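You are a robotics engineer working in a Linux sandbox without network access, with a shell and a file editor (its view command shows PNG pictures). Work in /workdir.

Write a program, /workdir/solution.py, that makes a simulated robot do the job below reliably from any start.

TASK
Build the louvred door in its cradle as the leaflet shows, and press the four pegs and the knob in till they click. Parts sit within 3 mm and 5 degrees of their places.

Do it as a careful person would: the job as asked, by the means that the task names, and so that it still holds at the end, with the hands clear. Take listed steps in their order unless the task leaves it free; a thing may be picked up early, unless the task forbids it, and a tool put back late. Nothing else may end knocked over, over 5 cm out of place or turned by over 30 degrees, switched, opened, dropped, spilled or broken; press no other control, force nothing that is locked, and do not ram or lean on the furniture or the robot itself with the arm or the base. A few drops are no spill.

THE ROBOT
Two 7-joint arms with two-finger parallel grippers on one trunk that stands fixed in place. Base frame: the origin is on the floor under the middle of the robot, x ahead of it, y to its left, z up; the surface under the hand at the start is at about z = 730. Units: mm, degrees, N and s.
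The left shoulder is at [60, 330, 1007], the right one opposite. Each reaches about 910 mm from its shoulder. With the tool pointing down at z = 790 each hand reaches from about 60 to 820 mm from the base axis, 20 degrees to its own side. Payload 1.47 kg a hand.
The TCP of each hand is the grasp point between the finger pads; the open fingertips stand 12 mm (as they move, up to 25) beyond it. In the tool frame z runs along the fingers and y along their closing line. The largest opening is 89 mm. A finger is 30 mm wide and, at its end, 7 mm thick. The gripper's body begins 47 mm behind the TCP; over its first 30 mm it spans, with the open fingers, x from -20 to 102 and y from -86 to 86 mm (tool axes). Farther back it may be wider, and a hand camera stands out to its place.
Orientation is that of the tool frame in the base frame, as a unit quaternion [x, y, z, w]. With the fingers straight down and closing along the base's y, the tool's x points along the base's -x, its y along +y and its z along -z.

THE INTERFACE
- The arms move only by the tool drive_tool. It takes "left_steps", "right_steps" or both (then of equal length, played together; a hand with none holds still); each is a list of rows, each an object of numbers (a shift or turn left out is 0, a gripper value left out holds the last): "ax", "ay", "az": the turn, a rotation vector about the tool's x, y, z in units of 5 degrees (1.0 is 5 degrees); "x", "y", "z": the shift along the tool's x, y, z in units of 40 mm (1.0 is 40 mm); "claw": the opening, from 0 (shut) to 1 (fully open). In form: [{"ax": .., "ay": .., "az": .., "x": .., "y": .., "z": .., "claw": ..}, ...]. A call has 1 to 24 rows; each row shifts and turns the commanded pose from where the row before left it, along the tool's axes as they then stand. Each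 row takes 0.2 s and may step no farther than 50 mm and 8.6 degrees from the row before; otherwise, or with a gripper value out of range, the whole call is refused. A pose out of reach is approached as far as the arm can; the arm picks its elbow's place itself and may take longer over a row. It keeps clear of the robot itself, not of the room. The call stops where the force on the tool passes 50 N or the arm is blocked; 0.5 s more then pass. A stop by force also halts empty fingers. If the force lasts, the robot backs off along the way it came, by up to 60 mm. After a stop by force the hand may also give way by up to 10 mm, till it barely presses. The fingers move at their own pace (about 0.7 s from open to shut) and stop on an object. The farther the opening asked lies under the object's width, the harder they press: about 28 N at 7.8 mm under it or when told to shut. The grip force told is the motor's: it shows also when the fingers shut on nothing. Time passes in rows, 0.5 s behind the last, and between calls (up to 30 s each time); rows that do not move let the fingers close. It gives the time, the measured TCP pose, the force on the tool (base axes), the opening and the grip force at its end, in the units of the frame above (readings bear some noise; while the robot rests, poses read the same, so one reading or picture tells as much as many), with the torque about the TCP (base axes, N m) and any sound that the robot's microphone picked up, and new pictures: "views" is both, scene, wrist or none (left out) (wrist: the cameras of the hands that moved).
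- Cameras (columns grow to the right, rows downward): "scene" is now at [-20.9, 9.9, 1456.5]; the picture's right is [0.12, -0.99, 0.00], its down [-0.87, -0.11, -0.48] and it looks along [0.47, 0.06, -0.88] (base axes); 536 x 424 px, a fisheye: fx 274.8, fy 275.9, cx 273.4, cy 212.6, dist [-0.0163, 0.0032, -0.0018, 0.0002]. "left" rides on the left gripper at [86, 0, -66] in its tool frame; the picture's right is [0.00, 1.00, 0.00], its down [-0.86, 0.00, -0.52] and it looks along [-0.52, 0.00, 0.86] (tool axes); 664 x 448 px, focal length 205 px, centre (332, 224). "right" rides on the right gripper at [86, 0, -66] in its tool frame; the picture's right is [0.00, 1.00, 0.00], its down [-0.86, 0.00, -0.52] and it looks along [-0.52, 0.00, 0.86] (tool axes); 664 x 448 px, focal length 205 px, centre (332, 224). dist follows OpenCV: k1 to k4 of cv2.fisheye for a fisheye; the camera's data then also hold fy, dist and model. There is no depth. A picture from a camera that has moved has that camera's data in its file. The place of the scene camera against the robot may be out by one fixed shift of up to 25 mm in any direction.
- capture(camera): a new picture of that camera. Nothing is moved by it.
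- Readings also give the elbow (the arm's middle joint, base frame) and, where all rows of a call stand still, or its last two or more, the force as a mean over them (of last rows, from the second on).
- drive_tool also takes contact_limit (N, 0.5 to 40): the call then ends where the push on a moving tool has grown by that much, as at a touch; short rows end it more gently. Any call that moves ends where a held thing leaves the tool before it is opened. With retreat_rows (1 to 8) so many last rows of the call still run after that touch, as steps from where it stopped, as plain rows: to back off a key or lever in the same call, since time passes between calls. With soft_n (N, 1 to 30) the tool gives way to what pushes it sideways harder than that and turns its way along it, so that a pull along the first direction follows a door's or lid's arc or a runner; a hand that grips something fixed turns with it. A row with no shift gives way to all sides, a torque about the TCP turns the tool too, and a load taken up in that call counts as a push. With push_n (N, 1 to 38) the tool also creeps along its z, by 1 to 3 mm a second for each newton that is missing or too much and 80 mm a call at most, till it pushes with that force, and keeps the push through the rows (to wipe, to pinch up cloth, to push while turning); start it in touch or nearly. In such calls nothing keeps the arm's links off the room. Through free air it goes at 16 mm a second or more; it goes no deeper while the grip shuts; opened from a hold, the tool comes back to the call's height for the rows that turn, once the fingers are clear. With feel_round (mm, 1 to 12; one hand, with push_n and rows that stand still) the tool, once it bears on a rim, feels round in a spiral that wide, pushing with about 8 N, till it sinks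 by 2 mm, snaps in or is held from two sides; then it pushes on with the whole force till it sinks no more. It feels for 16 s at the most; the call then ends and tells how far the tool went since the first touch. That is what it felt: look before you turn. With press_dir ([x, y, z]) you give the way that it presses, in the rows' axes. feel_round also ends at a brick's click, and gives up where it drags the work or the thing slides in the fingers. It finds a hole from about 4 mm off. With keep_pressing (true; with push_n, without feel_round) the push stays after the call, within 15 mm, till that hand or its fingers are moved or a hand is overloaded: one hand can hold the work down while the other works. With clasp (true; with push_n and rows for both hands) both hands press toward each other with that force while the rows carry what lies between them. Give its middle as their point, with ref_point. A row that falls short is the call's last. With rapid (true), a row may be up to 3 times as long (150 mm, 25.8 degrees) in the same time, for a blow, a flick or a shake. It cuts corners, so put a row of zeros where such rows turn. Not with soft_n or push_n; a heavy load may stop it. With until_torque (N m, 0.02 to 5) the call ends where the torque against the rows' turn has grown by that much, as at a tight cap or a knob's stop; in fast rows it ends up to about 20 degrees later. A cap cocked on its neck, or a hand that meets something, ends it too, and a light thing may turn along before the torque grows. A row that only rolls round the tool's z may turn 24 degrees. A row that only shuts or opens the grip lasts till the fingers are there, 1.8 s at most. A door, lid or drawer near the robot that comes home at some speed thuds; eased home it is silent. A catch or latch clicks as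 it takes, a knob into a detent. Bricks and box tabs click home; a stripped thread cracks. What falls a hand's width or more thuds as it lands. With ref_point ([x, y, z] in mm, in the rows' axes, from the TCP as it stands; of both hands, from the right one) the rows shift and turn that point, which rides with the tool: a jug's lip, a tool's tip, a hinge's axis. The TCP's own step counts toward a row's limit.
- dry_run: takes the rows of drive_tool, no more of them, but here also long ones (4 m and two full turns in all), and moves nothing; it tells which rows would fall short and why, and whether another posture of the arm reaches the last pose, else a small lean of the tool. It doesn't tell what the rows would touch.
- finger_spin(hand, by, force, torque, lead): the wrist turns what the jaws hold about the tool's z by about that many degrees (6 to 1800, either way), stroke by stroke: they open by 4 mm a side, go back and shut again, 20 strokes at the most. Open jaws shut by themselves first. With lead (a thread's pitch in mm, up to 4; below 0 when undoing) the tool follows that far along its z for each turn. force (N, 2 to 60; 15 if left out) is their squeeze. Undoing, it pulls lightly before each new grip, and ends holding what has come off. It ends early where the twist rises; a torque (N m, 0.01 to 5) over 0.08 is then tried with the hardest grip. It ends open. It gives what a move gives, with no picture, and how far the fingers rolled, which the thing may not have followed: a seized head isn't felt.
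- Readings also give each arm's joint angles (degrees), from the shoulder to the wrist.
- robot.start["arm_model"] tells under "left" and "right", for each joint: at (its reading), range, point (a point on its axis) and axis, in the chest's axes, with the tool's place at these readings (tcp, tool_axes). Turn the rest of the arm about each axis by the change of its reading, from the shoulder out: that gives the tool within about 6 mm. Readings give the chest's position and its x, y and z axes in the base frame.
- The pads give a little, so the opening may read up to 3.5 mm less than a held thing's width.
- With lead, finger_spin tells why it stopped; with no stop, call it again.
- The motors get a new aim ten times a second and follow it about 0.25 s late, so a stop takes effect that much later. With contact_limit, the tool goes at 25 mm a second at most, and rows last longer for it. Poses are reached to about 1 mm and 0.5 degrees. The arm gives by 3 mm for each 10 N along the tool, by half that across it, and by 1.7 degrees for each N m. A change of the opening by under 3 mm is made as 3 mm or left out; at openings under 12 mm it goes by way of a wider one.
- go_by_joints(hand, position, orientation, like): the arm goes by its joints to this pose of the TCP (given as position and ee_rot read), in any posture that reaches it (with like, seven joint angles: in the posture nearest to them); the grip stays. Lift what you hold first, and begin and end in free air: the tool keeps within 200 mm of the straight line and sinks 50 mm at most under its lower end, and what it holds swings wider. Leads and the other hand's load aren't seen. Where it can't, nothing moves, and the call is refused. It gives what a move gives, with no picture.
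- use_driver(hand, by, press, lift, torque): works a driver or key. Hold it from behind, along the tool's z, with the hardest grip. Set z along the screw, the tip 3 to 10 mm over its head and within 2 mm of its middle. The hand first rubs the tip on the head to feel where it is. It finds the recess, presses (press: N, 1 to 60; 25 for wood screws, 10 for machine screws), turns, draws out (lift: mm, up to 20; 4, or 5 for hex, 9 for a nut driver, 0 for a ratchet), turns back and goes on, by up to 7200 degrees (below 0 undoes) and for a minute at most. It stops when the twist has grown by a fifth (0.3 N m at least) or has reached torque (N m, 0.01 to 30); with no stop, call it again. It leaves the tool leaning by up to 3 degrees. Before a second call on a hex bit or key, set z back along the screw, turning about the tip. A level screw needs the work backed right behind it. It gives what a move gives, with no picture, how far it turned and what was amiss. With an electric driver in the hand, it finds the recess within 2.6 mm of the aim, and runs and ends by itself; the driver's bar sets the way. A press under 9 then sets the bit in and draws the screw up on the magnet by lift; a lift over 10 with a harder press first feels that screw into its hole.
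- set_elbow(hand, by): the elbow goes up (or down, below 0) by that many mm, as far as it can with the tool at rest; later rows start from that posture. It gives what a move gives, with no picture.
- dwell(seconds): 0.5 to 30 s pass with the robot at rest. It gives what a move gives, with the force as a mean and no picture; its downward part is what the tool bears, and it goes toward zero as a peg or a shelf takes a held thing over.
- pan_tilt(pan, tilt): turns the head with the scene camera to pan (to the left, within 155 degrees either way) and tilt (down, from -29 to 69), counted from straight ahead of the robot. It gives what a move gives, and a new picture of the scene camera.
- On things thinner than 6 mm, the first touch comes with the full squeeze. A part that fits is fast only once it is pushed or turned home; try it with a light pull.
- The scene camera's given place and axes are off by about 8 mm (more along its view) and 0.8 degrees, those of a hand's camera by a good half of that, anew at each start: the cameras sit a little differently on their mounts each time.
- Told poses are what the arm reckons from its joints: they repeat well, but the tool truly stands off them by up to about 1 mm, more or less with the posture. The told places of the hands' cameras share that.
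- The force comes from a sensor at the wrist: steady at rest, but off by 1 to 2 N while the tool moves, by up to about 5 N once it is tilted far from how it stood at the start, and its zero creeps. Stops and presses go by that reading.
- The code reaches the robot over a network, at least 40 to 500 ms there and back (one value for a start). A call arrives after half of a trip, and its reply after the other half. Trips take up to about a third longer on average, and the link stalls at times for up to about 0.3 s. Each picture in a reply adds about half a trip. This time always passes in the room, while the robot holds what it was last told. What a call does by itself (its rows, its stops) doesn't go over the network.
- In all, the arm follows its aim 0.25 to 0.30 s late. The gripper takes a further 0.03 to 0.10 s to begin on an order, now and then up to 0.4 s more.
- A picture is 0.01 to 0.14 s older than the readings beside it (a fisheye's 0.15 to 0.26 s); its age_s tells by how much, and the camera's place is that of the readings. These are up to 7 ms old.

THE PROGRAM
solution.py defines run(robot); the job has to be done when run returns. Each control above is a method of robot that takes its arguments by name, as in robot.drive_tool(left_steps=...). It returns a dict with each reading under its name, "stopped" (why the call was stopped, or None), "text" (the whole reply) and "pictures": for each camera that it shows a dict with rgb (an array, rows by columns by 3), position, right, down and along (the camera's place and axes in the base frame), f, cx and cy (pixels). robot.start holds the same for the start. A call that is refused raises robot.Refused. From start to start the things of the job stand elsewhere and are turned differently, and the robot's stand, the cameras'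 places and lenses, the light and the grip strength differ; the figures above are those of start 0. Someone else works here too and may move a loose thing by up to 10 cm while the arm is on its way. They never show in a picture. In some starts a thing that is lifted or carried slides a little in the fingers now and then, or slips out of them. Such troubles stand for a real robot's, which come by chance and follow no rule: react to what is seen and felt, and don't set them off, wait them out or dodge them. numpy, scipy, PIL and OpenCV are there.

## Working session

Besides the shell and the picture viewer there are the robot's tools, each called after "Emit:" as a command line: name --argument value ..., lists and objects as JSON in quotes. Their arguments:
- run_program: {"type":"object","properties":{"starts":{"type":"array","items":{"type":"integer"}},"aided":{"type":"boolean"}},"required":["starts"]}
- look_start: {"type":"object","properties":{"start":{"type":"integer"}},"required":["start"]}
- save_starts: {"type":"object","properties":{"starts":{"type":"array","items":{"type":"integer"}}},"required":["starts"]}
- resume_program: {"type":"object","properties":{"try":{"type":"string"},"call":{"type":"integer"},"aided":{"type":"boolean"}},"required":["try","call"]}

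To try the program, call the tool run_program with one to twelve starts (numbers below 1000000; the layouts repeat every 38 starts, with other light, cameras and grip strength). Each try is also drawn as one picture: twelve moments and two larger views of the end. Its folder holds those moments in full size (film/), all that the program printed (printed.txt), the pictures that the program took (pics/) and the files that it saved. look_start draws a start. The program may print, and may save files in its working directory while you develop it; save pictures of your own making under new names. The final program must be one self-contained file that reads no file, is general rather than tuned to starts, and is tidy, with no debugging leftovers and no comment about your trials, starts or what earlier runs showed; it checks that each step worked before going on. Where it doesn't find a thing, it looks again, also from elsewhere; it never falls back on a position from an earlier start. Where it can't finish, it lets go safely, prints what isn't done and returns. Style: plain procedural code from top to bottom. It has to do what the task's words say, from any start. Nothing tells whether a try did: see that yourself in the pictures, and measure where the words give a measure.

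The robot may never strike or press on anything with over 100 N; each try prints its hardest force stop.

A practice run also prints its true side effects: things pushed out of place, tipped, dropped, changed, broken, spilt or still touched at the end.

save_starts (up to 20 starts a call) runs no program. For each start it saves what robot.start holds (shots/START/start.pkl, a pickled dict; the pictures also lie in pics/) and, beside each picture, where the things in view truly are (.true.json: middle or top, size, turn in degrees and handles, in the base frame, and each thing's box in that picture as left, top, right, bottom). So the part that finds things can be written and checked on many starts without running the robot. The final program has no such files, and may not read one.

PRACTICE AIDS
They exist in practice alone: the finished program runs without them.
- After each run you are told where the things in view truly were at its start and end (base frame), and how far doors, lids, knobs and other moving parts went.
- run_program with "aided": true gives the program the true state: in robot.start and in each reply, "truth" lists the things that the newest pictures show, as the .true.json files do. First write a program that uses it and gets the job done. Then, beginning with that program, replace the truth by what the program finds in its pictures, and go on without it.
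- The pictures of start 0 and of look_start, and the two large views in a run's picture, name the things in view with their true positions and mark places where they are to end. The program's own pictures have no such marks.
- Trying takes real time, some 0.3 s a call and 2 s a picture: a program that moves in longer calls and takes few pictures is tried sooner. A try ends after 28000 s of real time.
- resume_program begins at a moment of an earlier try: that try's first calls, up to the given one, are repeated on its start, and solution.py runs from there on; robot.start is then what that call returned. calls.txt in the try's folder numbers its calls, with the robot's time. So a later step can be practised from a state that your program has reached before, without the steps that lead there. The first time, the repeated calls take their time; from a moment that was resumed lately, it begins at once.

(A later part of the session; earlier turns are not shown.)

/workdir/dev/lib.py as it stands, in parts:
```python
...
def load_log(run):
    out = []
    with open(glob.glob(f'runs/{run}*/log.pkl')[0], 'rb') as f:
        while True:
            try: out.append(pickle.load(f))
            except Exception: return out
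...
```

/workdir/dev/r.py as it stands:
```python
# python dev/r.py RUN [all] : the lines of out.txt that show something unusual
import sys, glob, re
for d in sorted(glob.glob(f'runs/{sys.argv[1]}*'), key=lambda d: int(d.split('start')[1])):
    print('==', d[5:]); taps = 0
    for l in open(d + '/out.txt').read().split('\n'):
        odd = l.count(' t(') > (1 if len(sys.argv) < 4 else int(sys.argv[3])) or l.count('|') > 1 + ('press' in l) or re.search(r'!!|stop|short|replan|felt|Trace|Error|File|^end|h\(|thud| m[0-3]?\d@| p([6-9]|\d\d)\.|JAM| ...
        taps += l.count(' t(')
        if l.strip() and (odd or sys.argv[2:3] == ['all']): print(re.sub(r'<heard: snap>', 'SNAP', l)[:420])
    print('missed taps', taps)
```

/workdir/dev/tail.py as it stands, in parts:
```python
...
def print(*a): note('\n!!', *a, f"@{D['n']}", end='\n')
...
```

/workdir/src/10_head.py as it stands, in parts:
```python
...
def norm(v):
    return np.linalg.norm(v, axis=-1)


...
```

```bash
cd /workdir; python dev/r.py 046 | cut -c1-330
```

```text
== 046_start62
survey t=50 cpu=27 cradle(445.6 210.1) peg:2
3 slat@116 | L c5 w6 t0>0 d0.9 m74@120 g5.9 h(-0.3 3.6 -0.6)@130 felt(-0.0 0.6) T(0.4 0.1 11.3) m72@147 t=245
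11 slat@323 | R c8 w6 t15>15 d0.9 m52@327 g5.9 h(-0.9 4.1 -0.4)@339 felt(0.1 -0.5) ~(1.1 0.2 3.1) T(1.0 -0.0 10.8) m75@354 t=557
close peg:3 [71, 64, 62] | R c11 w12 t0>0 d1.3 m71@434 g12.3 ~(-0.9 -0.4 10.9) T(-0.4 0.1 15.3) | press SNAP R t0 w65.2/26 short4@464 t=747
14 peg@464 | R c16 w42 t0>0 d0.3 m69@468 g42.0 T(1.7 0.3 -0.8) | L c9 w12 t0>15 d3.8 m74@492 g12.0 s39@500 ~(-0.6 0.2 11.5) T(-0.5 0.3 14.6) | press SNAP L t0 w65.2/26 t=858
15 peg@523 | L c15 w12 t0>0 d2.3 m70@527 g12.3 T(1.7 -0.2 0.3) | L c11 w12 t0>45 d1.0 m57@550 g12.0 h(-1.9 -1.4 -0.4)@558 ~(0.1 -0.3 9.8) T(-0.1 0.0 14.9) | press SNAP L t50 w66.4/26 t=960
16 peg@582 close  [62] | R c9 w42 t0>0 d0.8 m74@602 g42.0 T(1.2 0.1 0.3) | L c12 w12 t0>45 d1.9 m52@626 g12.3 ~(-0.5 0.2 9.1) T(-0.3 0.2 14.3) | press SNAP L t50 w66.4/26 t=1093
17 knob@661 | R c10 w24 t30>61 d1.2 m77@666 g24.1 [stop@675 stopped (right hand): the held thing left the tool; the comm] 
!! knob: the knob slipped out @675
17 knob@712 | L c7 w24 t2>0 d1.6 m44@717 g23.2 s31@725 s36@728 s28@730 s29@732 t(0.7 0.2 1.3) t(1.2 -0.0 1.6) t(-1.1 -0.4 0.7) T(1.1 -0.1 9.4) | press SNAP L t0 w50.7/26 t=1260
end t=1262 real=2116 cpu=173 looks=164
missed taps 5
== 046_start63
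0 hinge s@35 | L c5 w28 t0>0 d1.3 m72@39 g28.1 ~(0.1 -0.7 6.9)(0.3 0.1 -0.0) <feel it sank and bears again, or is> T(0.0 0.0 12.2)(0.8 -0.4 -0.8) m50@60 t=138
close  [58, 62, 66, 65] | R c9 w12 t30>60 d0.7 m56@427 g12.2 ~(-0.9 0.0 10.6) T(-0.6 0.7 15.2) | press SNAP L t1 w65.2/28 short3@459 t=858
15 peg@496 | L c9 w42 t0>0 d1.9 m72@500 g42.1 h(-1.7 -0.5 -0.0)@508 T(1.7 0.1 -0.4) | L c11 w12 t0>45 d6.7 m51@523 replan | L c18 w12 t0>0 d2.2 m78@527 short4@532 g12.2 T(1.2 -0.0 0.3) | L c11 w12 t0>45 d2.5 m70@550 g12.2 h(-1.7 -1.4 -0.1)@558 ~(-0.6 0.4 10.5) T(-0.8 0.6 15.2) | press L t45 w72.7/27 SNAP L t45 w66.2/28 short3@58
end t=1279 real=2084 cpu=164 looks=143
missed taps 3
== 046_start67
1 rail@64 | L c5 w40 t15>15 d3.6 m60@68 g40.0 h(-1.6 -0.1 0.9)@76 h(1.2 1.9 -0.2)@79 T(-0.5 0.1 15.1) m59@89 t=165
5 slat@165 | L c7 w6 t15>15 d1.2 m76@168 g6.0 h(1.5 4.5 -0.9)@180 h(-1.4 -4.2 0.9)@182 t(0.4 -0.1 -5.1) h(1.9 4.2 -1.2)@192 felt(0.2 0.6) T(-0.4 0.2 10.5) m86@204 t=332
6 slat@204 | L c5 w6 t0>0 d2.0 m75@208 g6.0 h(-0.1 5.7 -0.3)@218 felt(0.0 -0.5) T(0.1 0.1 11.4) m74@231 t=374
8 slat@255 | L c8 w6 t30>30 d0.8 m77@258 g6.0 h(9.5 17.4 -0.7)@272 felt(-1.4 -2.4) T(-0.3 1.1 11.4) m73@281 t=451
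9 slat@281 | L c6 w6 t15>15 d2.0 m75@285 g6.0 h(-3.0 11.4 -0.5)@295 h(2.7 -11.1 1.2)@297 h(-3.7 11.2 -0.8)@299 felt(2.2 -8.2) ~(0.5 -0.0 2.6) t(0.5 -0.3 2.1) T(0.5 -0.4 11.0) m75@314 t=500
12 knob st@361 | L c5 w28 t0>0 d0.8 m91@364 g27.9 ~(0.5 -0.2 -1.5)(-0.0 -0.1 0.0) <feel > t(0.1 -1.3 -0.2)(-0.8 -0.4 0.5) short5@386 ~(0.5 -0.9 -0.1)(-0.0 -0.1 -0.0) <feel it sank and bears again, or is> T(-2.3 2.0 24.1)(0.5 -0.5 0.1) m77@399 t=662
15 peg@517 | L c9 w8 t0>0 d1.0 m79@521 g8.1 T(1.0 -0.5 0.1) | L c11 w12 t0>45 d1.2 m75@546 g12.3 h(-1.8 -1.2 0.0)@554 ~(0.0 -0.1 9.5) T(-0.3 0.2 14.4) | press SNAP L t45 w66.4/25 short3@578 t=994
16 peg@578 | shove rail(0.0 26.0)l t18@578 (0.5 26.1) close  [85] | L c15 w12 t0>45 d2.1 m65@606 g12.3 ~(-0.6 0.0 10.1) T(-0.5 -0.1 14.7) | press SNAP L t50 w66.4/26 t=1119
end t=1189 real=2064 cpu=162 looks=146
missed taps 3
== 046_start68
survey t=56 cpu=35 cradle(545.7 260.3) peg:3
3 slat@116 | L c5 w6 t0>0 d1.1 m66@120 g6.1 h(-0.0 3.5 0.1)@130 felt(-0.0 0.2) ~(0.5 0.3 2.9) T(0.7 -0.0 10.5) m75@143 t=260
9 slat@264 | L c6 w6 t15>15 d1.4 m83@268 g6.1 h(-3.4 16.0 0.1)@278 h(4.2 -15.6 0.3)@280 T(-0.0 -0.1 11.1) m82@292 t=494
12 knob st@339 | L c5 w28 t0>0 d1.4 m91@343 g27.9 ~(0.3 -0.3 -1.0)(-0.2 -0.5 0.1) <feel it sank and bears again, or is> t(-0.1 -0.0 6.4)(-0.5 -0.2 0.3) h(0.0 1.6 -3.1)@366 h(-0.1 -1.2 1.6)@368 ~(0.4 -0.2 13.3)(0.3 0.1 0.0) <feel > t(-7.6 -2.5 17.3)(3.9 -0.4 0.3) short6@377 h(-0.0 -0.5 1.8)@380 s11@380 s21@382 
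!! knob stile: the cradle is not where it was @382
survey t=726 cpu=20 cradle(545.9 260.0) peg:3
14 peg@541 | L c11 w12 t45>52 d1.3 m77@545 g12.2 ~(-0.8 -0.1 8.5) T(-0.5 -0.1 14.0) | press SNAP L t0 w65.3/28 short3@576 t=1015
15 peg@576 | L c9 w42 t0>0 d7.0 m64@581 replan | L c9 w42 t0>0 d1.0 m63@584 g42.2 T(1.4 -0.2 -0.3) | L c11 w12 t0>45 d3.9 m83@606 g12.2 ~(-0.8 -0.1 8.9) T(-0.8 0.1 15.7) | press SNAP L t45 w66.3/28 short3@637 t=1131
16 peg@637 close  [49] | L c15 w12 t15>75 d0.7 m46@693 g12.2 T(1.8 0.2 -0.3) | L c23 w12 t0>45 d1.7 m80@716 g11.9 ~(-0.7 0.1 8.2) T(-0.6 -0.1 14.4) | press SNAP L t55 w66.3/28 t=1364
end t=1433 real=2447 cpu=207 looks=180
missed taps 2
== 046_start70
survey t=54 cpu=34 cradle(495.2 160.4) peg:3
11 slat@327 | R c8 w6 t15>15 d1.2 m78@331 g6.0 T(-0.2 0.6 11.1) m28@352 m29@358 
!! slat: the slat is not in its seat @358
survey t=643 cpu=23 cradle(495.1 160.2) slat:8
!! slat: no slat was found @396
survey t=723 cpu=22 cradle(495.1 160.2) slat:8
!! slat: no slat was found @434
survey t=805 cpu=23 cradle(495.1 160.2) slat:8 peg:3
!! slat: no slat was found @472
survey t=884 cpu=23 cradle(495.1 160.2) slat:8
!! slat: no slat was found @511
!! Not done: slat, knob stile, peg, peg, peg, peg, knob @511
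end t=910 real=1388 cpu=162 looks=125
missed taps 3
== 046_start72
survey t=53 cpu=29 cradle(495.2 260.8) peg:3
0 hinge s@35 | L c5 w28 t0>0 d1.0 m57@39 g28.1 ~(0.3 -0.6 7.0)(0.4 -0.1 -0.0) <feel it sank and bears again, or is> T(-0.0 -0.0 12.4)(-0.8 -0.2 0.1) m59@60 t=123
1 rail@60 | L c5 w40 t15>15 d6.1 m50@64 replan | L c5 w40 t17>15 d1.8 m58@67 g40.0 T(0.5 0.1 14.4) m53@88 t=171
14 peg@441 | R c9 w42 t0>0 d10.3 m70@445 replan | R c8 w42 t0>0 d0.5 m73@448 g42.0 T(2.2 -0.1 0.5) | L c9 w12 t0>15 d8.3 m78@473 replan | L c9 w12 t0>15 d0.6 m78@476 g12.4 ~(-0.4 -0.3 11.8) T(0.3 -0.1 15.0) | press SNAP L t0 w65.2/23 t=894
!! peg: the fingers were held up @515
15 peg@554 close  [73, 71] | L c11 w8 t0>0 d0.8 m76@573 g8.0 T(2.2 -0.4 -0.2) | L c11 w12 t0>45 d1.8 m42@597 g12.0 ~(0.0 0.3 8.7) T(0.1 0.1 14.7) | press SNAP L t50 w66.8/22 t=1135
16 peg@628 | shove rail(0.0 26.0)l t18@628 (-0.0 25.8) close  [81] | R c12 w42 t0>0 d0.2 m79@653 g42.0 T(1.0 0.2 0.5) | L c12 w12 t0>45 d1.6 m58@677 g12.0 h(-1.9 -1.5 -0.2)@685 s25@685 ~(-0.7 -0.1 9.9) T(-0.3 -0.5 14.7) | press SNAP L t50 w66.8/23 t=1307
end t=1378 real=2263 cpu=206 looks=172
missed taps 0
== 046_start74
survey t=60 cpu=32 cradle(445.4 109.7) peg:3
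1 rail@63 | L c6 w40 t15>15 d1.0 m84@69 [stop@76 stopped in row 4 (left hand): the held thing left the tool; ] 
!! rail: the rail slipped out @76
12 knob st@394 | R c4 w28 t0>0 d1.5 m91@398 g28.0 ~(0.2 0.3 -2.9)(0.1 -0.0 0.1) <feel > t(3.4 -0.3 -1.2)(0.3 -0.3 0.8) ~(0.5 0.2 -1.7)(0.3 -0.2 0.0) <feel > t(3.6 1.8 -1.5)(0.2 -0.3 -0.3) short5@433 ~(0.1 0.3 -2.4)(0.2 -0.1 0.3) <feel > t(0.9 -2.1 -1.2)(0.4 -0.2 -0.3) short3@449 ~(0.5 0.9 -0.6)(0.2 -0.0 0.1) <feel > t(1.8 1.3 -0
!! knob stile: the knob stile would not go in @467
12 knob st@510 | R c4 w28 t1>0 d1.3 m91@514 g28.0 h(0.0 12.4 0.1)@522 T(0.1 0.9 24.8)(0.3 -0.1 0.1) m85@534 t=969
close  [55, 62, 73, 72] | L c10 w12 t45>45 d1.7 m70@591 g12.4 [refused@601] ~(0.2 -0.1 10.0) T(0.5 -0.4 15.8) | press SNAP L t0 w65.2/28 t=1139
15 peg@661 | L c10 w42 t0>0 d0.3 m84@667 g42.0 T(1.0 0.5 0.3) | L c12 w12 t0>45 d5.5 m73@694 g12.0 ~(-0.7 0.2 10.7) T(-1.1 0.1 14.2) | press SNAP R t50 w66.4/28 t=1326
16 peg@728 | shove rail(-0.1 26.0)l t18@728 (-0.6 25.3) close  [76] | L c10 w8 t0>0 d1.0 m80@756 
!! peg: the peg was missed @760
16 peg@799 close  [73] | shove slat(-2.2 25.9)r t18@813 (-1.5 24.5) close  [78] | shove peg(0.0 22.0)r t35@835 (-0.7 21.9) close  [78] | shove peg(15.6 15.6)r t18@855 (14.9 15.2) close  [75] | R c16 w8 t0>0 d0.6 m80@880 g7.6 T(1.4 0.1 0.2) | L c12 w12 t0>45 d1.2 m71@904 g12.0 ~(-0.1 0.3 9.3) T(-0.5 -0.1 15.1) | press SNAP L t50 
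end t=1844 real=3209 cpu=295 looks=221
missed taps 5
== 046_start75
6 slat@189 | L c6 w6 t15>15 d1.0 m82@193 g5.9 h(-3.8 15.4 -0.2)@203 felt(0.1 -0.6) T(-0.2 0.9 10.9) m87@215 t=349
!! peg: the peg was missed @494
15 peg@533 close  [75, 68] | L c9 w42 t0>0 d0.2 m79@553 g42.0 T(1.9 0.1 0.3) | R c12 w12 t0>45 d1.3 m70@577 g12.0 ~(-1.0 0.7 8.9) T(-1.0 0.8 15.1) | press SNAP R t50 w66.4/28 t=1024
16 peg@607 | shove rail(-0.0 26.0)r t18@607 (0.1 26.4) close  [80] | R c31 w42 t0>0 d0.5 m71@630 g42.0 T(1.4 -0.0 0.5) | L c12 w12 t0>45 d3.2 m75@658 g12.0 ~(-0.3 0.0 10.1) T(-0.4 0.0 15.3) | press SNAP L t50 w66.4/28 t=1182
17 knob@691 | L c9 w24 t59>33 d1.8 m79@696 g24.1 [refused@705] [refused@706] [refused@708] [refused@709] [refused@710] [refused@711] [refused@712] [refused@713] [refused@714] [refused@715] T(-0.4 0.2 10.3) | press SNAP L t1 w50.7/28 t=1244
end t=1246 real=2076 cpu=194 looks=164
missed taps 0
```

```bash
cd /workdir; cat > dev/t12.py <<'E'
# python dev/t12.py RUN name : the true places of things of that name whenever they change
exec(open('dev/lib.py').read())
L=load_log(sys.argv[1]); seen=[]
for e in L:
    for t in e['truth'] or []:
        if sys.argv[2] in t['name']:
            key=(tuple(t['centre']),t['tilt'])
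            if not any(norm(np.array(key[0])-k[0])<3 and abs(key[1]-k[1])<2 for k in seen): seen.append(key); print(e['n'],e['tag'],key)
E
python dev/t12.py 046_start63 rail | grep -v "grip rail"; python dev/t12.py 046_start68 rail | grep -v "grip rail"; cut -c1-170 runs/046_start63/out.txt | head -16;  cut -c1-170 runs/046_start68/out.txt | head -18
```

```text
4 survey ((440.0, -20.0, 820.0), 0)
4 survey ((440.0, -100.0, 820.0), 0)
84 seat rail ((543.0, 409.0, 874.0), 0)
109 seat rail ((538.0, 108.0, 874.0), 0)
362 grip knob stile ((442.0, 510.0, 745.0), 90)
5 survey ((440.0, -20.0, 820.0), 0)
5 survey ((435.0, -263.0, 750.0), 90)
90 seat rail ((545.0, 411.0, 874.0), 0)
116 seat rail ((545.0, 111.0, 874.0), 180)
366 grip knob stile ((460.0, 484.0, 753.0), 97)
643 close ((405.0, -60.0, 745.0), 0)
survey t=58 cpu=32 cradle(545.7 259.6) 
0 hinge s@35 | L c5 w28 t0>0 d1.3 m72@39 g28.1 ~(0.1 -0.7 6.9)(0.3 0.1 -0.0) <feel it sank and bears again, or is> T(0.0 0.0 12.2)(0.8 -0.4 -0.8) m50@60 t=138
1 rail@60 | L c5 w40 t15>15 d1.3 m72@64 g40.0 T(-0.5 0.0 15.4) m68@84 t=184
2 rail@84 | L c5 w40 t15>15 d1.7 m78@88 g40.0 T(0.4 -0.4 15.6) m58@109 t=228
3 slat@109 | L c5 w6 t0>0 d1.4 m76@113 g6.1 ~(0.2 0.2 3.1) T(0.2 0.3 11.3) m80@133 t=269
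4 slat@133 | L c5 w6 t0>0 d1.3 m82@137 g6.1 ~(0.7 -0.0 2.4) T(0.3 -0.2 11.1) m72@159 t=313
5 slat@159 | L c6 w6 t15>15 d2.0 m90@162 g6.1 T(-0.6 0.1 10.8) m77@181 t=352
6 slat@181 | L c5 w6 t0>0 d1.2 m88@185 g6.1 T(0.7 0.6 11.5) m78@206 t=393
7 slat@206 | L c6 w6 t15>15 d2.0 m80@210 g6.1 T(0.6 0.1 10.8) m46@232 t=434
8 slat@232 | L c7 w6 t15>15 d1.8 m73@235 g6.1 T(0.5 0.3 11.7) m83@258 t=480
9 slat@258 | L c6 w6 t15>15 d2.3 m89@262 g6.1 t(0.4 -0.2 1.7) T(0.2 -0.3 11.2) m88@285 t=527
10 slat@285 | L c6 w6 t15>15 d2.0 m75@289 g6.1 T(0.1 -0.1 10.8) m89@310 t=569
11 slat@310 | L c11 w6 t45>45 d1.7 m80@314 g6.1 T(-0.4 -0.3 11.3) m76@334 t=611
12 knob st@334 | L c6 w28 t0>0 d1.5 m91@337 g28.1 ~(-0.3 0.2 -1.7)(0.3 -0.3 -0.1) <feel it sank and bears again, or is> t(-1.7 -0.6 7.2)(-1.3 -0.5 0.3) T(0.5 -1.1 23.7)(-
13 peg@374 survey t=744 cpu=15 cradle(541.8 258.3) 
close  [58, 62, 66, 65] | R c9 w12 t30>60 d0.7 m56@427 g12.2 ~(-0.9 0.0 10.6) T(-0.6 0.7 15.2) | press <heard: snap> L t1 w65.2/28 short3@459 t=858
survey t=56 cpu=35 cradle(545.7 260.3) peg:3
0 hinge s@36 | L c5 w28 t0>0 d1.5 m61@40 g27.9 T(0.4 -0.1 12.3)(0.1 -0.2 0.1) m59@64 t=127
1 rail@64 | L c5 w40 t15>15 d2.6 m73@68 g40.1 T(-0.9 -0.1 15.1) m69@90 t=172
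2 rail@90 | L c11 w10 t15>75 d1.1 m83@94 g9.9 T(-0.3 0.6 14.2) m82@116 t=214
3 slat@116 | L c5 w6 t0>0 d1.1 m66@120 g6.1 h(-0.0 3.5 0.1)@130 felt(-0.0 0.2) ~(0.5 0.3 2.9) T(0.7 -0.0 10.5) m75@143 t=260
4 slat@143 | L c6 w6 t0>0 d1.5 m71@146 g6.1 T(-0.3 0.2 11.2) m68@165 t=295
5 slat@165 | L c7 w6 t15>15 d1.7 m68@168 g6.1 T(0.4 -0.1 11.2) m77@187 t=332
6 slat@187 | L c5 w6 t0>0 d1.1 m84@191 g6.1 T(0.5 0.1 12.2) m74@211 t=371
7 slat@211 | L c6 w6 t15>15 d1.3 m85@215 g6.1 T(0.3 0.4 11.5) m79@238 t=412
8 slat@238 | L c8 w6 t30>30 d1.2 m81@241 g6.1 T(0.2 0.2 10.7) m66@264 t=452
9 slat@264 | L c6 w6 t15>15 d1.4 m83@268 g6.1 h(-3.4 16.0 0.1)@278 h(4.2 -15.6 0.3)@280 T(-0.0 -0.1 11.1) m82@292 t=494
10 slat@292 | L c8 w6 t30>30 d1.4 m66@296 g6.1 T(0.1 0.1 11.8) m72@316 t=532
11 slat@316 | L c12 w6 t45>45 d1.5 m65@319 g6.1 T(-0.2 0.6 10.6) m72@339 t=570
12 knob st@339 | L c5 w28 t0>0 d1.4 m91@343 g27.9 ~(0.3 -0.3 -1.0)(-0.2 -0.5 0.1) <feel it sank and bears again, or is> t(-0.1 -0.0 6.4)(-0.5 -0.2 0.3) h(0.0 1.6 -3.1)@36
!! knob stile: the cradle is not where it was @382
survey t=726 cpu=20 cradle(545.9 260.0) peg:3
12 knob st@425 | L c6 w28 t15>15 d1.0 m91@429 g27.9 T(0.2 0.2 25.5)(-0.1 -0.2 -0.1) m79@454 t=788
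13 peg@454 survey t=841 cpu=15 cradle(545.9 259.9) peg:3
```

```bash
cd /workdir; wc -l src/*; ls runs | tail -20
```

```text
    88 src/10_head.py
   232 src/20_models.py
   188 src/30_vision.py
   386 src/40_find.py
   374 src/50_plan.py
   240 src/60_move.py
   533 src/70_job.py
  2041 total
039_start7
040_start27
041_start27
042_start27
043_start11
043_start13
043_start14
043_start16
043_start20
043_start21
044_start21
045_start16
046_start62
046_start63
046_start67
046_start68
046_start70
046_start72
046_start74
046_start75
```

```bash
cd /workdir; cat src/70_job*
```

```text
# ---------------------------------------------------------------- picking and placing

# For each round of putting a part in: how unlikely it is taken to have slid or swung in the fingers,
# and where to try aside of where the berth is seen, across the pads and along them.
DOUBTS = ((0.15, 0.4), (0.15, 0.15), (0.45, 0.45), (0.15, 0.15))
TAPS = (((0, 0), (0, 0), (0, 1.7), (0, -1.7)), ((0, 0), (1.1, 0), (-1.1, 0), (0, 3.2), (0, -3.2)),
        ((0, 0), (1.1, -1.7), (-1.1, 1.7), (1.1, 1.7), (-1.1, -1.7)), ((0, 0), (0, 4.8), (0, -4.8), (2, 0), (-2, 0)))


def slot_of(part):
    """The pose of a slat in the slot that it stands in, or None."""
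    slots = (the('slat block')['pose'] @ np.array(STORES['slat'][1])[:, None] @ SHAPES['slat']['flips']).reshape(-1, 4, 4)
    errors = norm(apply(slots - part['pose'], SHAPES['slat']['boxes'][0])).max(1)
    return slots[errors.argmin()] if part['kind'] == 'slat' and errors.min() < 12 else None


def check_part(hand, part):
    """Looks at a part from close by and corrects its pose. Tells by how much."""
    views, before = [look(hand)], part['pose']
    fit(views, [freedom([the(kind)], (3, 3, 0.7), (0.05, 0.05, 1)) for kind in FIXTURES[1:]], (5, 4, 2, 1.5))
    slot = slot_of(part)
    if slot is None:
        fit(views, [freedom([part], (3, 3, 0.7), 2)], (5, 4, 2, 1.5))
    else:
        part['pose'] = slot
        fit(views, [freedom([part], (0.7, 0.3, 0.3), (0.3, 1, 0.5), slot @ shift(-55 * Z))], (3, 2, 1.5))
    if part['kind'] == 'peg' or merit(views, part) < 0.33:
        search_near(views, part)
    if SHAPES[part['kind']]['round']:
        settle(views, part)
    if merit(views, part) < 0.25:
        raise Trouble(f"the {part['kind']} is not where it was")
    return apart(part['kind'], part['pose'], before)


def lift(part, unloaded):
    """Draws a gripped part up. One that jams in its block and takes that along is put back. Tells whether it came free."""
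    hand, start = part['hand'], tool_pose(part['hand'])
    for height in (12, 26, LIFT):
        glide_freely(hand, shift(height * Z) @ start, 7)
        if unloaded - reading(hand, 'force')[2] > 1.8 + weight(part['kind']):
            glide(hand, start, 4, 8)
            let_go(part)
            part['pose'] = part['origin']
            return False
    return True


def pick(plan):
    """Takes a part as planned. Tells whether it did: one that lies a little differently needs a new plan."""
    hand, part = plan['hand'], plan['part']
    part['pose'] = plan['pose']
    travel(hand, plan['posture'])
    set_opening(hand, plan['opening'])
    if check_part(hand, part) > 6:
        return False
    goal = part['pose'] @ plan['tool']
    glide_freely(hand, backed(goal, 22))
    glide_freely(hand, backed(goal, 12), 5, 6)
    unloaded = reading(hand, 'force')[2]
    near_bench = clearance(hand_solids(shift(-2.5 * Z)[None] @ goal, plan['opening']), hard_solids(part))[0, :2].min() < 0
    deeper = 3.8 if lies_flat(part) else 2.5 * near_bench
    if glide(hand, shift(-deeper * Z) @ goal, 3, 4) > 7:
        raise Trouble('the fingers were held up')
    set_opening(hand, 0)
    width = reading(hand, 'grip_width')
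    if part['kind'] == 'peg' and abs(width + plan['width'] - 20) < 1.2:    # it lies the other way round
        part['pose'] = part['pose'] @ spin(180 * X)
        set_opening(hand, plan['opening'])
        withdraw(hand)
        return False
    if not plan['width'] - 4 < width < plan['width'] + 2:
        raise Trouble(f"the {part['kind']} was missed")
    slack = inverse(tool_pose(hand)) @ goal
    grip = frame(turn(turn_of(slack[:3, :3]) * Y), slack[:3, 3] * (1, 0, 1)) @ inverse(plan['tool'])
    part.update(hand=hand, grip=grip, gripped=grip, taken=goal, pads=plan['pads'], width=plan['width'], origin=part['pose'])
    return lift(part, unloaded)


def check_grip(part, views, doubts=DOUBTS[0]):
    """Works out how the held part sits in the fingers: it may have slid down in them, or swung about the pads."""
    kind, tool, pads = part['kind'], views[-1]['tool'], shift(part['pads'])
    views = [dict(view, tool=np.eye(4), edges=edge_map(view)) for view in views]
    downs = [np.degrees(np.arctan2(-T[2, 0], -T[2, 2])) for T in (part['taken'], tool)]
    down, slide, swing = np.array(list(itertools.product(downs, range(0, 33, 2), np.arange(-30, 30.1, 0.75)))).T
    hidden = norm(np.cross(turn(down[:, None] * Y) @ Z, unit(part['pads'] - CAMERA[:3, 3]))) < (0.5 if SHAPES[kind]['round'] else 0.2)
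    down, slide, swing = (values[~hidden | (slide == 0)] for values in (down, slide, swing))
    moves = frame(turn(swing[:, None] * Y), slide[:, None] * (turn(down[:, None] * Y) @ Z))
    grips = pads @ moves @ inverse(pads) @ part['gripped']
    between = solids(shift(fingertip(part['width']) * Z), np.array([centred(24, 1, -34, -4)]))
    out = clearance(solids(grips, SHAPES[kind]['boxes']), between).min(1) > 0
    doubt = np.where(swing == 0, doubts[0] * (slide > 0), doubts[1] * (1 + 2 * SHAPES[kind]['round']))
    doubt += out * (doubt > 0) + 0.02 * np.sqrt(abs(swing))
    chosen = [doubt.argmin(), apart(kind, grips, part['grip']).argmin()]
    for k in np.argsort(doubt / 2 - pose_scores(views, kind, grips, 200, False))[:200]:
        if len(chosen) < 8 and apart(kind, grips[chosen], grips[k]).min() > 3:
            chosen.append(k)
    tried, usual = [], agreement(views, dict(kind=kind, pose=part['gripped']))[1] / len(views) + 20
    for k in set(chosen):
        guess = dict(kind=kind, pose=grips[k])
        fit(views, [freedom([guess], (0.8, 0.2, 0.6), (0.3, 0.5, 0.4), pads)], (2.5, 1.5) if kind == 'slat' else (5, 4, 2, 1.5))
        hits, total = agreement(views, guess)
        tried.append(((hits - 0.35 * total) / usual - doubt[k], guess['pose']))
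    part['grip'] = max(tried, key=lambda pair: pair[0])[1]
    part['pose'] = tool @ part['grip']


def check_owner(view, owner):
    """Looks where the block or the door stands that a part is to go into, as far as it is in view."""
    if 'block' in owner['kind']:
        things = [owner]
        fit([view], [freedom(things, 2, 0.3)])
    else:
        things = [owner, the('cradle')]
        fit_door([view])
    hits, total = np.array([agreement([view], thing) for thing in things]).T
    if total.sum() > 15 and all(hits < 0.25 * (total + 5)):
        raise Trouble(f"the {things[-1]['kind']} is not where it was")


def plan_placing(part, berths):
    """For a held part: a berth, with the way round that the part goes in, and the posture at a gate in front of it."""
    hand, kind = part['hand'], part['kind']
    grasp = dict(tool=inverse(part['grip'])[None], width=np.array([part['width']]), contact=np.zeros((1, 3)), narrow=np.zeros(1))
    legs, costs = (values[0] for values in place_options(part, grasp, berths))
    options = np.argsort(costs + stretch(hand, legs))[:48]
    total = costs[options] + postures(hand, legs[options])[1]
    options = options[np.argsort(total)[:min(6, np.isfinite(total).sum())]]
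    if not len(options):
        return None
    chosen = [berths[k * len(berths) // len(costs)] for k in options]
    compass = turn(np.arange(0, 360, 22.5)[:, None] * Z) @ X
    ways = 45 * np.array([np.r_[compass, unit(compass + Z), [mouth_pose(berth, kind)[1]]] for berth in chosen])
    path = shift(np.linspace(0, ways, 6, axis=2)) @ legs[options, 0][:, None, None]
    movers = solids(path, gripper_boxes(part['width'])), solids(path @ part['grip'], SHAPES[kind]['boxes'])
    gap = clearance(joined(movers), joined([hard_solids(), clutter_solids()])).min(-1)
    cost = costs[options, None] + np.exp(-gap / 3).sum(-1) + 4 * np.exp(-gap[..., -1] / 8) + ways[..., 0] / 200 + stretch(hand, path)
    i, j = np.unravel_index(np.argsort(cost, axis=None)[:50], cost.shape)
    q, effort = postures(hand, np.concatenate([path[i, j, -1:], legs[options[i]]], 1))
    k = (cost[i, j] + effort).argmin()
    if np.isfinite(cost[i, j][k] + effort[k]):
        mouth, way = mouth_pose(chosen[i[k]], kind)
        return dict(chosen[i[k]], turned=inverse(shift(STAND_OFF * way) @ mouth) @ legs[options[i[k]], 0] @ part['grip']), q[k]


def aim(part, berth, aside=(0, 0)):
    """The tool pose that puts the held part at a berth's mouth, and the direction out of the berth."""
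    mouth, way = mouth_pose(berth, part['kind'])
    goal = mouth @ berth['turned'] @ inverse(part['grip'])
    along_pads = unit(np.cross(way, goal[:3, 1] + 0.01 * goal[:3, 0]))
    return shift(aside[0] * np.cross(along_pads, way) + aside[1] * along_pads) @ goal, way


def misses(part, berth, aside=(0, 0)):
    """For two corners of the held part's leading end, the way from there to their places at the berth's mouth."""
    low, high = min(SHAPES[part['kind']]['boxes'], key=lambda box: box[0, 2])
    corners = apply(part['grip'] @ inverse(berth['turned']), np.array([low, [*high[:2], low[2]]]))
    return apply(aim(part, berth, aside)[0], corners) - apply(tool_pose(part['hand']), corners)


def depth_in(part, berth):
    return misses(part, berth).mean(0) @ aim(part, berth)[1]


def advance(part, berth, depth, step, limit):
    """Moves the held part along a berth's axis to this depth, or till it is pushed back."""
    way = (depth_in(part, berth) - depth) * aim(part, berth)[1]
    glide(part['hand'], shift(way) @ tool_pose(part['hand']), step, limit)


def come_in(part, berth, doubts):
    """Brings the held part from its gate to the berth, and looks at both on the way."""
    hand, views = part['hand'], []
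    for share in (0.5, 1, 1):
        views.append(look(hand))
        check_grip(part, views, doubts)
        check_owner(views[-1], berth['owner'])
        goal, way = aim(part, berth)
        goal = shift(STAND_OFF * way) @ goal
        if len(views) < 3:
            glide_freely(hand, shift((1 - share) * np.cross(np.cross(way, reading(hand, 'position') - goal[:3, 3]), way)) @ goal, 5, 6)


def line_up(part, berth, aside):
    """Brings the held part in line just short of the berth. The arm does not heed very small steps, so it nods."""
    hand, (goal, way) = part['hand'], aim(part, berth, aside)
    for count, height in enumerate((7, 4, 7, 4, 7, 4)):
        error = np.cross(np.cross(way, misses(part, berth, aside)), way)
        if count and norm(error).max() < 0.45 + 0.04 * count:
            break
        lag = (0.35 * bool(count)) * -error.mean(0)
        askew = not count or norm(error - error.mean(0)).max() > 0.3
        level = shift(misses(part, berth, aside).mean(0)) @ tool_pose(hand)
        if glide(hand, shift(height * way + lag) @ (goal if askew else level), 5, 5) > 3:
            break


def feel_slide(part, berth):
    """Sets the held part down beside its berth, to feel how far it has slid in the fingers."""
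    goal, way = aim(part, berth)
    glide(part['hand'], shift(STAND_OFF * way - 5 * berth['owner']['pose'][:3, 0]) @ goal)
    advance(part, berth, 30, 3, 4)
    axis = way @ tool_pose(part['hand'])[:3, :3]
    part['grip'] = shift(depth_in(part, berth) * axis) @ part['grip']
    part['gripped'] = shift((part['grip'] - part['gripped'])[:3, 3] @ axis * axis) @ part['gripped']
    advance(part, berth, -STAND_OFF, 10, None)


def tap(part, berth, aside):
    """Tries to push the held part into its berth, this far aside of where it is seen. Tells how far it stopped short."""
    hand, force, push = part['hand'], FITS[part['kind']][2], berth['push']
    line_up(part, berth, aside)
    advance(part, berth, push + 2, 2, force)
    if 'stile' in part['kind'] and depth_in(part, berth) < push - 1.5:
        inward = -aim(part, berth)[1] @ tool_pose(hand)[:3, :3]
        command('drive_tool', **{hand + '_steps': [{}] * 3}, push_n=10, feel_round=3, press_dir=inward.tolist())
        displace([the('cradle')], misses(part, berth).mean(0) * (-1, -1, 0))    # feeling round may drag it along
        return push - 1 - depth_in(part, berth)
    before = 1.5
    while before + 0.6 < depth_in(part, berth) < push - 1:
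        before = depth_in(part, berth)
        advance(part, berth, push + 2, 2, force * (1.7 if before > 5 else 1.2))
    return push - depth_in(part, berth)


def insert(part, berth):
    """Lines the held part up by eye and feels it into its berth. After some misses it starts again from the gate."""
    hand, kind = part['hand'], part['kind']
    gate = tool_pose(hand)
    for number, taps in enumerate(TAPS):
        come_in(part, berth, DOUBTS[number])
        if kind == 'slat' and (number or norm((part['grip'] - part['gripped'])[:3, 3]) > 2.5):
            feel_slide(part, berth)
        for aside in taps[:1] if 'stile' in kind else taps:
            if tap(part, berth, aside) < (4.5 if number and kind == 'peg' else 1.5):
                return
            if depth_in(part, berth) < -3:
                break
            advance(part, berth, -7, 10, None)
        advance(part, berth, -STAND_OFF, 10, None)
        glide_freely(hand, gate, 5, 6)
    raise Trouble(f'the {kind} would not go in')


def let_go(part):
    hand = part['hand']
    del part['grip']
    set_opening(hand, letting_go(part['width']))
    withdraw(hand)


def place(part, berths):
    """Puts the held part into one of the berths. Tells which, or None if the way it is held suits none."""
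    plan = plan_placing(part, berths)
    if plan:
        berth, posture = plan
        travel(part['hand'], posture)
        insert(part, berth)
        let_go(part)
        return berth


def resting_places(kind):
    """The free berths in and on the blocks from which a part can be taken again with a better grip."""
    if kind not in STORES:
        return []
    block, slots = the(STORES[kind][0]), STORES[kind][1] * (kind != 'peg')
    berths = [dict(owner=block, pose=pose, way=Z, depth=FITS[kind][0], push=FITS[kind][1]) for pose in slots]
    berths += [dict(owner=block, pose=pose, way=Z, depth=2, push=0) for pose in LAID_DOWN.get(kind, [])]
    others = solids_of([t for t in without(*held()) if t['kind'] in COUNTS])
    return [berth for berth in berths if clearance(solids(block['pose'] @ berth['pose'], SHAPES[kind]['boxes']), others).min() > 8]


def put_down(part):
    """Frees the hand of a part: into its block if that can be done, else where it was taken."""
    berths = resting_places(part['kind'])
    try:
        berth = berths and place(part, berths)
    except Trouble:
        berth = None
        if 'grip' not in part:
            raise
    if berth:
        part.update(pose=berth['owner']['pose'] @ berth['pose'], stored=True)
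        return
    goal = part['origin'] @ inverse(part['grip'])
    travel_to_any(part['hand'], (shift(LIFT * Z) @ goal)[None])
    glide(part['hand'], shift(-2 * Z) @ goal, 4, 5)
    let_go(part)


# ---------------------------------------------------------------- the door

PINNED = turn(-90 * Y)
# The leaflet's steps: the part, its pose in the cradle's frame and the part that takes it.
STEPS = ([('hinge stile', shift((0, 0, 67)), 'cradle')]
         + [('rail', shift((0, y, 144)), 'hinge stile') for y in RAIL_Y[::-1]]
         + [('slat', frame(turn(SLANT * Z), (0, y, 138.3)), 'hinge stile') for y in SLAT_Y[::-1]]
         + [('knob stile', shift((0, 0, 221)), 'hinge stile')]
         + [('peg', frame(PINNED, (-13, y, z)), stile) for z, stile in ((216, 'knob stile'), (72, 'hinge stile')) for y in RAIL_Y]
         + [('knob', frame(PINNED, (-20.5, 0, 221 + KNOB_Z)), 'knob stile')])


def door_berth(kind, seat, owner):
    owner = the(owner)
    pose = inverse(owner.get('seat', np.eye(4))) @ seat
    return dict(owner=owner, pose=pose, way=pose[:3, 2], depth=FITS[kind][0], push=FITS[kind][1])


def look_at_door(hand):
    views = [look(hand)]
    fit_door(views)
    return views


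def seen_in_seat(views, part):
    """How well the pictures show a part in or a little above its seat."""
    values = []
    for proud in (0, 5, 10):
        part['pose'] = the('cradle')['pose'] @ part['seat'] @ shift(proud * Z)
        fit(views, [freedom([part], (0.5, 0.5, 3), 1, part['pose'])], (2, 1.5))
        values.append(merit(views, part))
    return max(values)


def check_seat(part):
    """Looks whether a part that was let go is in its seat, if in doubt from elsewhere too."""
    if seen_in_seat(look_at_door(STATE['working']), part) < 0.35:
        lookouts = apply(shift(part['pose'][:3, 3]), np.array([[-110, -40, 0], [-110, 40, 0]]))
        views = look_closely(lookouts, TABLE + 290)
        fit_door(views)
        if seen_in_seat(views, part) < 0.3:
            del part['seat']
            raise Trouble(f"the {part['kind']} is not in its seat")


def press_home(part):
    """Pinches a peg or the knob against the back of the door till it clicks, since a push would move the cradle."""
    head = part['seat'] @ shift(SHAPES[part['kind']]['boxes'][..., 2].max() * Z)
    span = (32 if part['kind'] == 'peg' else 14) - head[0, 3]
    pads = [spin(yaw * Z) @ spin(side * X) @ shift((aside, 0, lead - fingertip(span + 5)))
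            for side in (-90, 90) for yaw in range(0, 360, 5) for aside in (-10, -5, 0, 5, 10) for lead in (8, 12, 16)]
    in_door = head @ shift(-span / 2 * Z) @ np.array(pads)
    level_door()
    closed, proud = the('cradle')['pose'] @ in_door, min(4, (89 - span) / 2 - 5) * (the('cradle')['pose'] @ head)[:3, 2]
    tools = shift(proud) @ closed
    cost = risk([(backed(tools, back), 89) for back in (0, 20, HOVER)] + [(closed, span + 7)], hard_solids(part))
    cost += (inverse(np.array(pads))[:, 0, 3] / 10) ** 2 + 25 * (tools[:, 2, 2] > -0.3)
    _, hand, posture, k = easiest_way(np.stack([backed(tools, HOVER), tools], 1), cost)
    if not hand:
        raise Trouble(f"no way to press the {part['kind']}")
    set_opening(hand, 89)
    travel(hand, posture)
    look_at_door(hand)
    goal = the('cradle')['pose'] @ in_door[k]
    glide_freely(hand, backed(shift(proud) @ goal, 25))
    glide_freely(hand, shift(proud) @ goal, 4, 4.5)
    glide(hand, goal)
    for _ in range(5):
        clicked = 'snap' in set_opening(hand, 0)['text']
        width = reading(hand, 'grip_width')
        set_opening(hand, width + 10)
        if clicked or width < span + 0.7:
            break
    set_opening(hand, 89)
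    withdraw(hand)
    if width < span - (3 if clicked else 1.2):
        del part['seat']
        raise Trouble(f"the {part['kind']} is not in its hole")
    if not clicked and width > span + 0.7:
        raise Trouble(f"the {part['kind']} did not click")


def best_plan(parts, berths):
    """A plan for the first of these parts that allows an easy one, or else the best there is."""
    plans = []
    for part in parts:
        plans += filter(None, [plan_transfer(part, berths)])
        if plans and plans[-1]['cost'] < EASY:
            break
    return min(plans, key=lambda plan: plan['cost'], default=None)


def plan_part(parts, berths):
    """A plan that brings one of these parts to a berth, or first into its block if that is much easier."""
    kind, direct = parts[0]['kind'], best_plan(parts, berths)
    if direct and direct['cost'] < (TIGHT if kind == 'peg' else EASY) or not resting_places(kind):
        return direct
    staged = best_plan([t for t in parts if not (direct and 'stored' in t)], resting_places(kind))
    return dict(staged, staged=True) if staged and (not direct or staged['cost'] + 5 < direct['cost']) else direct


def displace(things, move):
    for thing in things:
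        thing['pose'] = shift(move) @ thing['pose']


def shoves_for(part):
    """The small moves that may free a part: a block away from it, once at most along each side, or the part itself."""
    for block in map(the, FIXTURES[1:]):
        gap = clearance(solids_of([part]), solids_of([block]), 100).min()
        for axis, side in itertools.product((0, 1), (-26, 26)):
            move = side * block['pose'][:3, axis]
            then = clearance(solids_of([part]), solids(shift(move) @ block['pose'], SHAPES[block['kind']]['boxes']), 100).min()
            if -6 < gap < 40 and then > gap + 15 and not any(abs(unit(move) @ way) > 0.7 for way in block.get('shoved', [])):
                yield block, move, False, gap / 8
    if lies_flat(part):
        along = unit(part['pose'][:3, 2] * (1, 1, 0))
        moves = [a * along + b * np.cross(Z, along) for a in (0, -45, 45, -100, 100) for b in (-14, 14, -35, 35, 0) if a or b]
    else:
        moves = turn(np.arange(-90, 91, 45)[:, None] * Z) @ (22 * X)
    for move in sorted(moves, key=norm):
        for drag in (False, True)[:1 + lies_flat(part)]:
            yield part, move, drag, 7 + norm(move) / 22 + 3 * drag


def plan_room(parts, berths, limit):
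    """The shove after which one of these parts would be easiest to take, if that costs less than the limit."""
    best = None
    for part in parts:
        for thing, move, drag, doubt in shoves_for(part):
            moved = riders(thing)
            track = solids(shift(np.linspace(0 * move, move, 6)) @ thing['pose'], SHAPES[thing['kind']]['boxes'])
            gaps_on_way = clearance(track, joined([solids_of(without(*moved)), clutter_solids()])).min(1)
            if doubt + 8 > limit or gaps_on_way.min() < min(3, gaps_on_way[0] - 0.5):
                continue
            effort, *how = plan_shove(thing, move, drag)
            if effort < RASH and doubt + effort / 2 + 7 < limit:
                displace(moved, move)
                plan = plan_part([part], berths)
                displace(moved, -move)
                cost = doubt + effort / 2 + min(plan['cost'] if plan else np.inf, RASH)
                if cost < limit:
                    best, limit = (thing, move, drag, *how), cost
    return best


def shove(thing, move, drag, hand, posture, start):
    set_opening(hand, 0)
    travel(hand, posture)
    glide_freely(hand, backed(start, 25))
    glide_freely(hand, start, 4, 5)
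    if drag:
        glide(hand, shift(-10 * Z) @ start, 2, 3)
        glide(hand, shift(move) @ tool_pose(hand), 3, push_n=7)
    else:
        glide(hand, shift(move + 4 * unit(move)) @ start, 2.5, 12)
    displace(riders(thing), (reading(hand, 'position') - start[:3, 3] - 4 * unit(move)) * (1, 1, 0))
    thing['shoved'] = thing.get('shoved', []) + [unit(move)]
    withdraw(hand, -3 * unit(move))


def build_in(kind, seat, owner):
    """Brings a loose part of this kind into a seat. One that lies badly is first given room, or put into its block."""
    for attempt in range(8):
        level_door()
        parts = sorted(loose(kind), key=lambda t: t['pose'][:3, 3] @ (0.2, -1, -3))
        if not parts:
            raise Trouble(f'no {kind} was found')
        berths = [door_berth(kind, seat, owner)]
        plan = plan_part(parts, berths)
        cost = plan['cost'] if plan else np.inf
        allowance = (10 + 6 * attempt) * (kind == 'slat')      # a lying slat is never easy, and moving it may not help
        tight = cost > TIGHT + allowance and kind in STORES
        room = tight and plan_room(parts, berths, cost if cost < RASH else np.inf)
        if room:
            shove(*room)
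            survey_closely(kind) if SHAPES[kind]['round'] else survey()
            continue
        if cost > RASH + allowance:
            raise Trouble(f'no way to grip a {kind}')
        if not pick(plan):
            continue
        part = plan['part']
        if kind != 'slat':
            check_grip(part, [look(plan['hand'])])
        if 'staged' not in plan and place(part, berths):
            part['seat'] = seat
            return
        put_down(part)
    raise Trouble(f'no {kind} could be brought to its seat')


def recover():
    """Frees the hands and finds everything anew."""
    for part in held():
        put_down(part)
    if STATE['working']:
        hand = STATE['working']
        set_opening(hand, max(12.2, reading(hand, 'grip_width') + 6))
        glide(hand, backed(tool_pose(hand), 40), 5, 8)
    survey()


def do_step(kind, seat, owner):
    if not any(t['seat'] is seat for t in built()):
        if seat is STEPS[-5][1]:
            survey()
        if SHAPES[kind]['round'] and (not loose(kind) or kind == 'peg' and not STATE['looked closely']):
            survey_closely(kind)
        build_in(kind, seat, owner)
    for part in built():
        if 'home' not in part:
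            (press_home if SHAPES[kind]['round'] else check_seat)(part)
            part['home'] = True


def work(steps, prepare):
    troubles = 0
    while steps and troubles < 5:
        try:
            if prepare:
                prepare()
            do_step(*steps[0])
            steps, troubles, prepare = steps[1:], 0, None
        except (Trouble, STATE['robot'].Refused) as trouble:
            print(f'{steps[0][0]}: {trouble}')
            troubles, prepare = troubles + 1, recover
    if steps:
        print('Not done:', ', '.join(kind for kind, _, _ in steps))
    with suppress(Trouble):
        for part in held():
            put_down(part)
        park()


def run(robot):
    STATE.update(robot=robot, readings=robot.start, working='right')
    MOUNT.update({hand: CAMERA for hand in HANDS})
    load_arms(robot.start)
    work(STEPS, survey)
```

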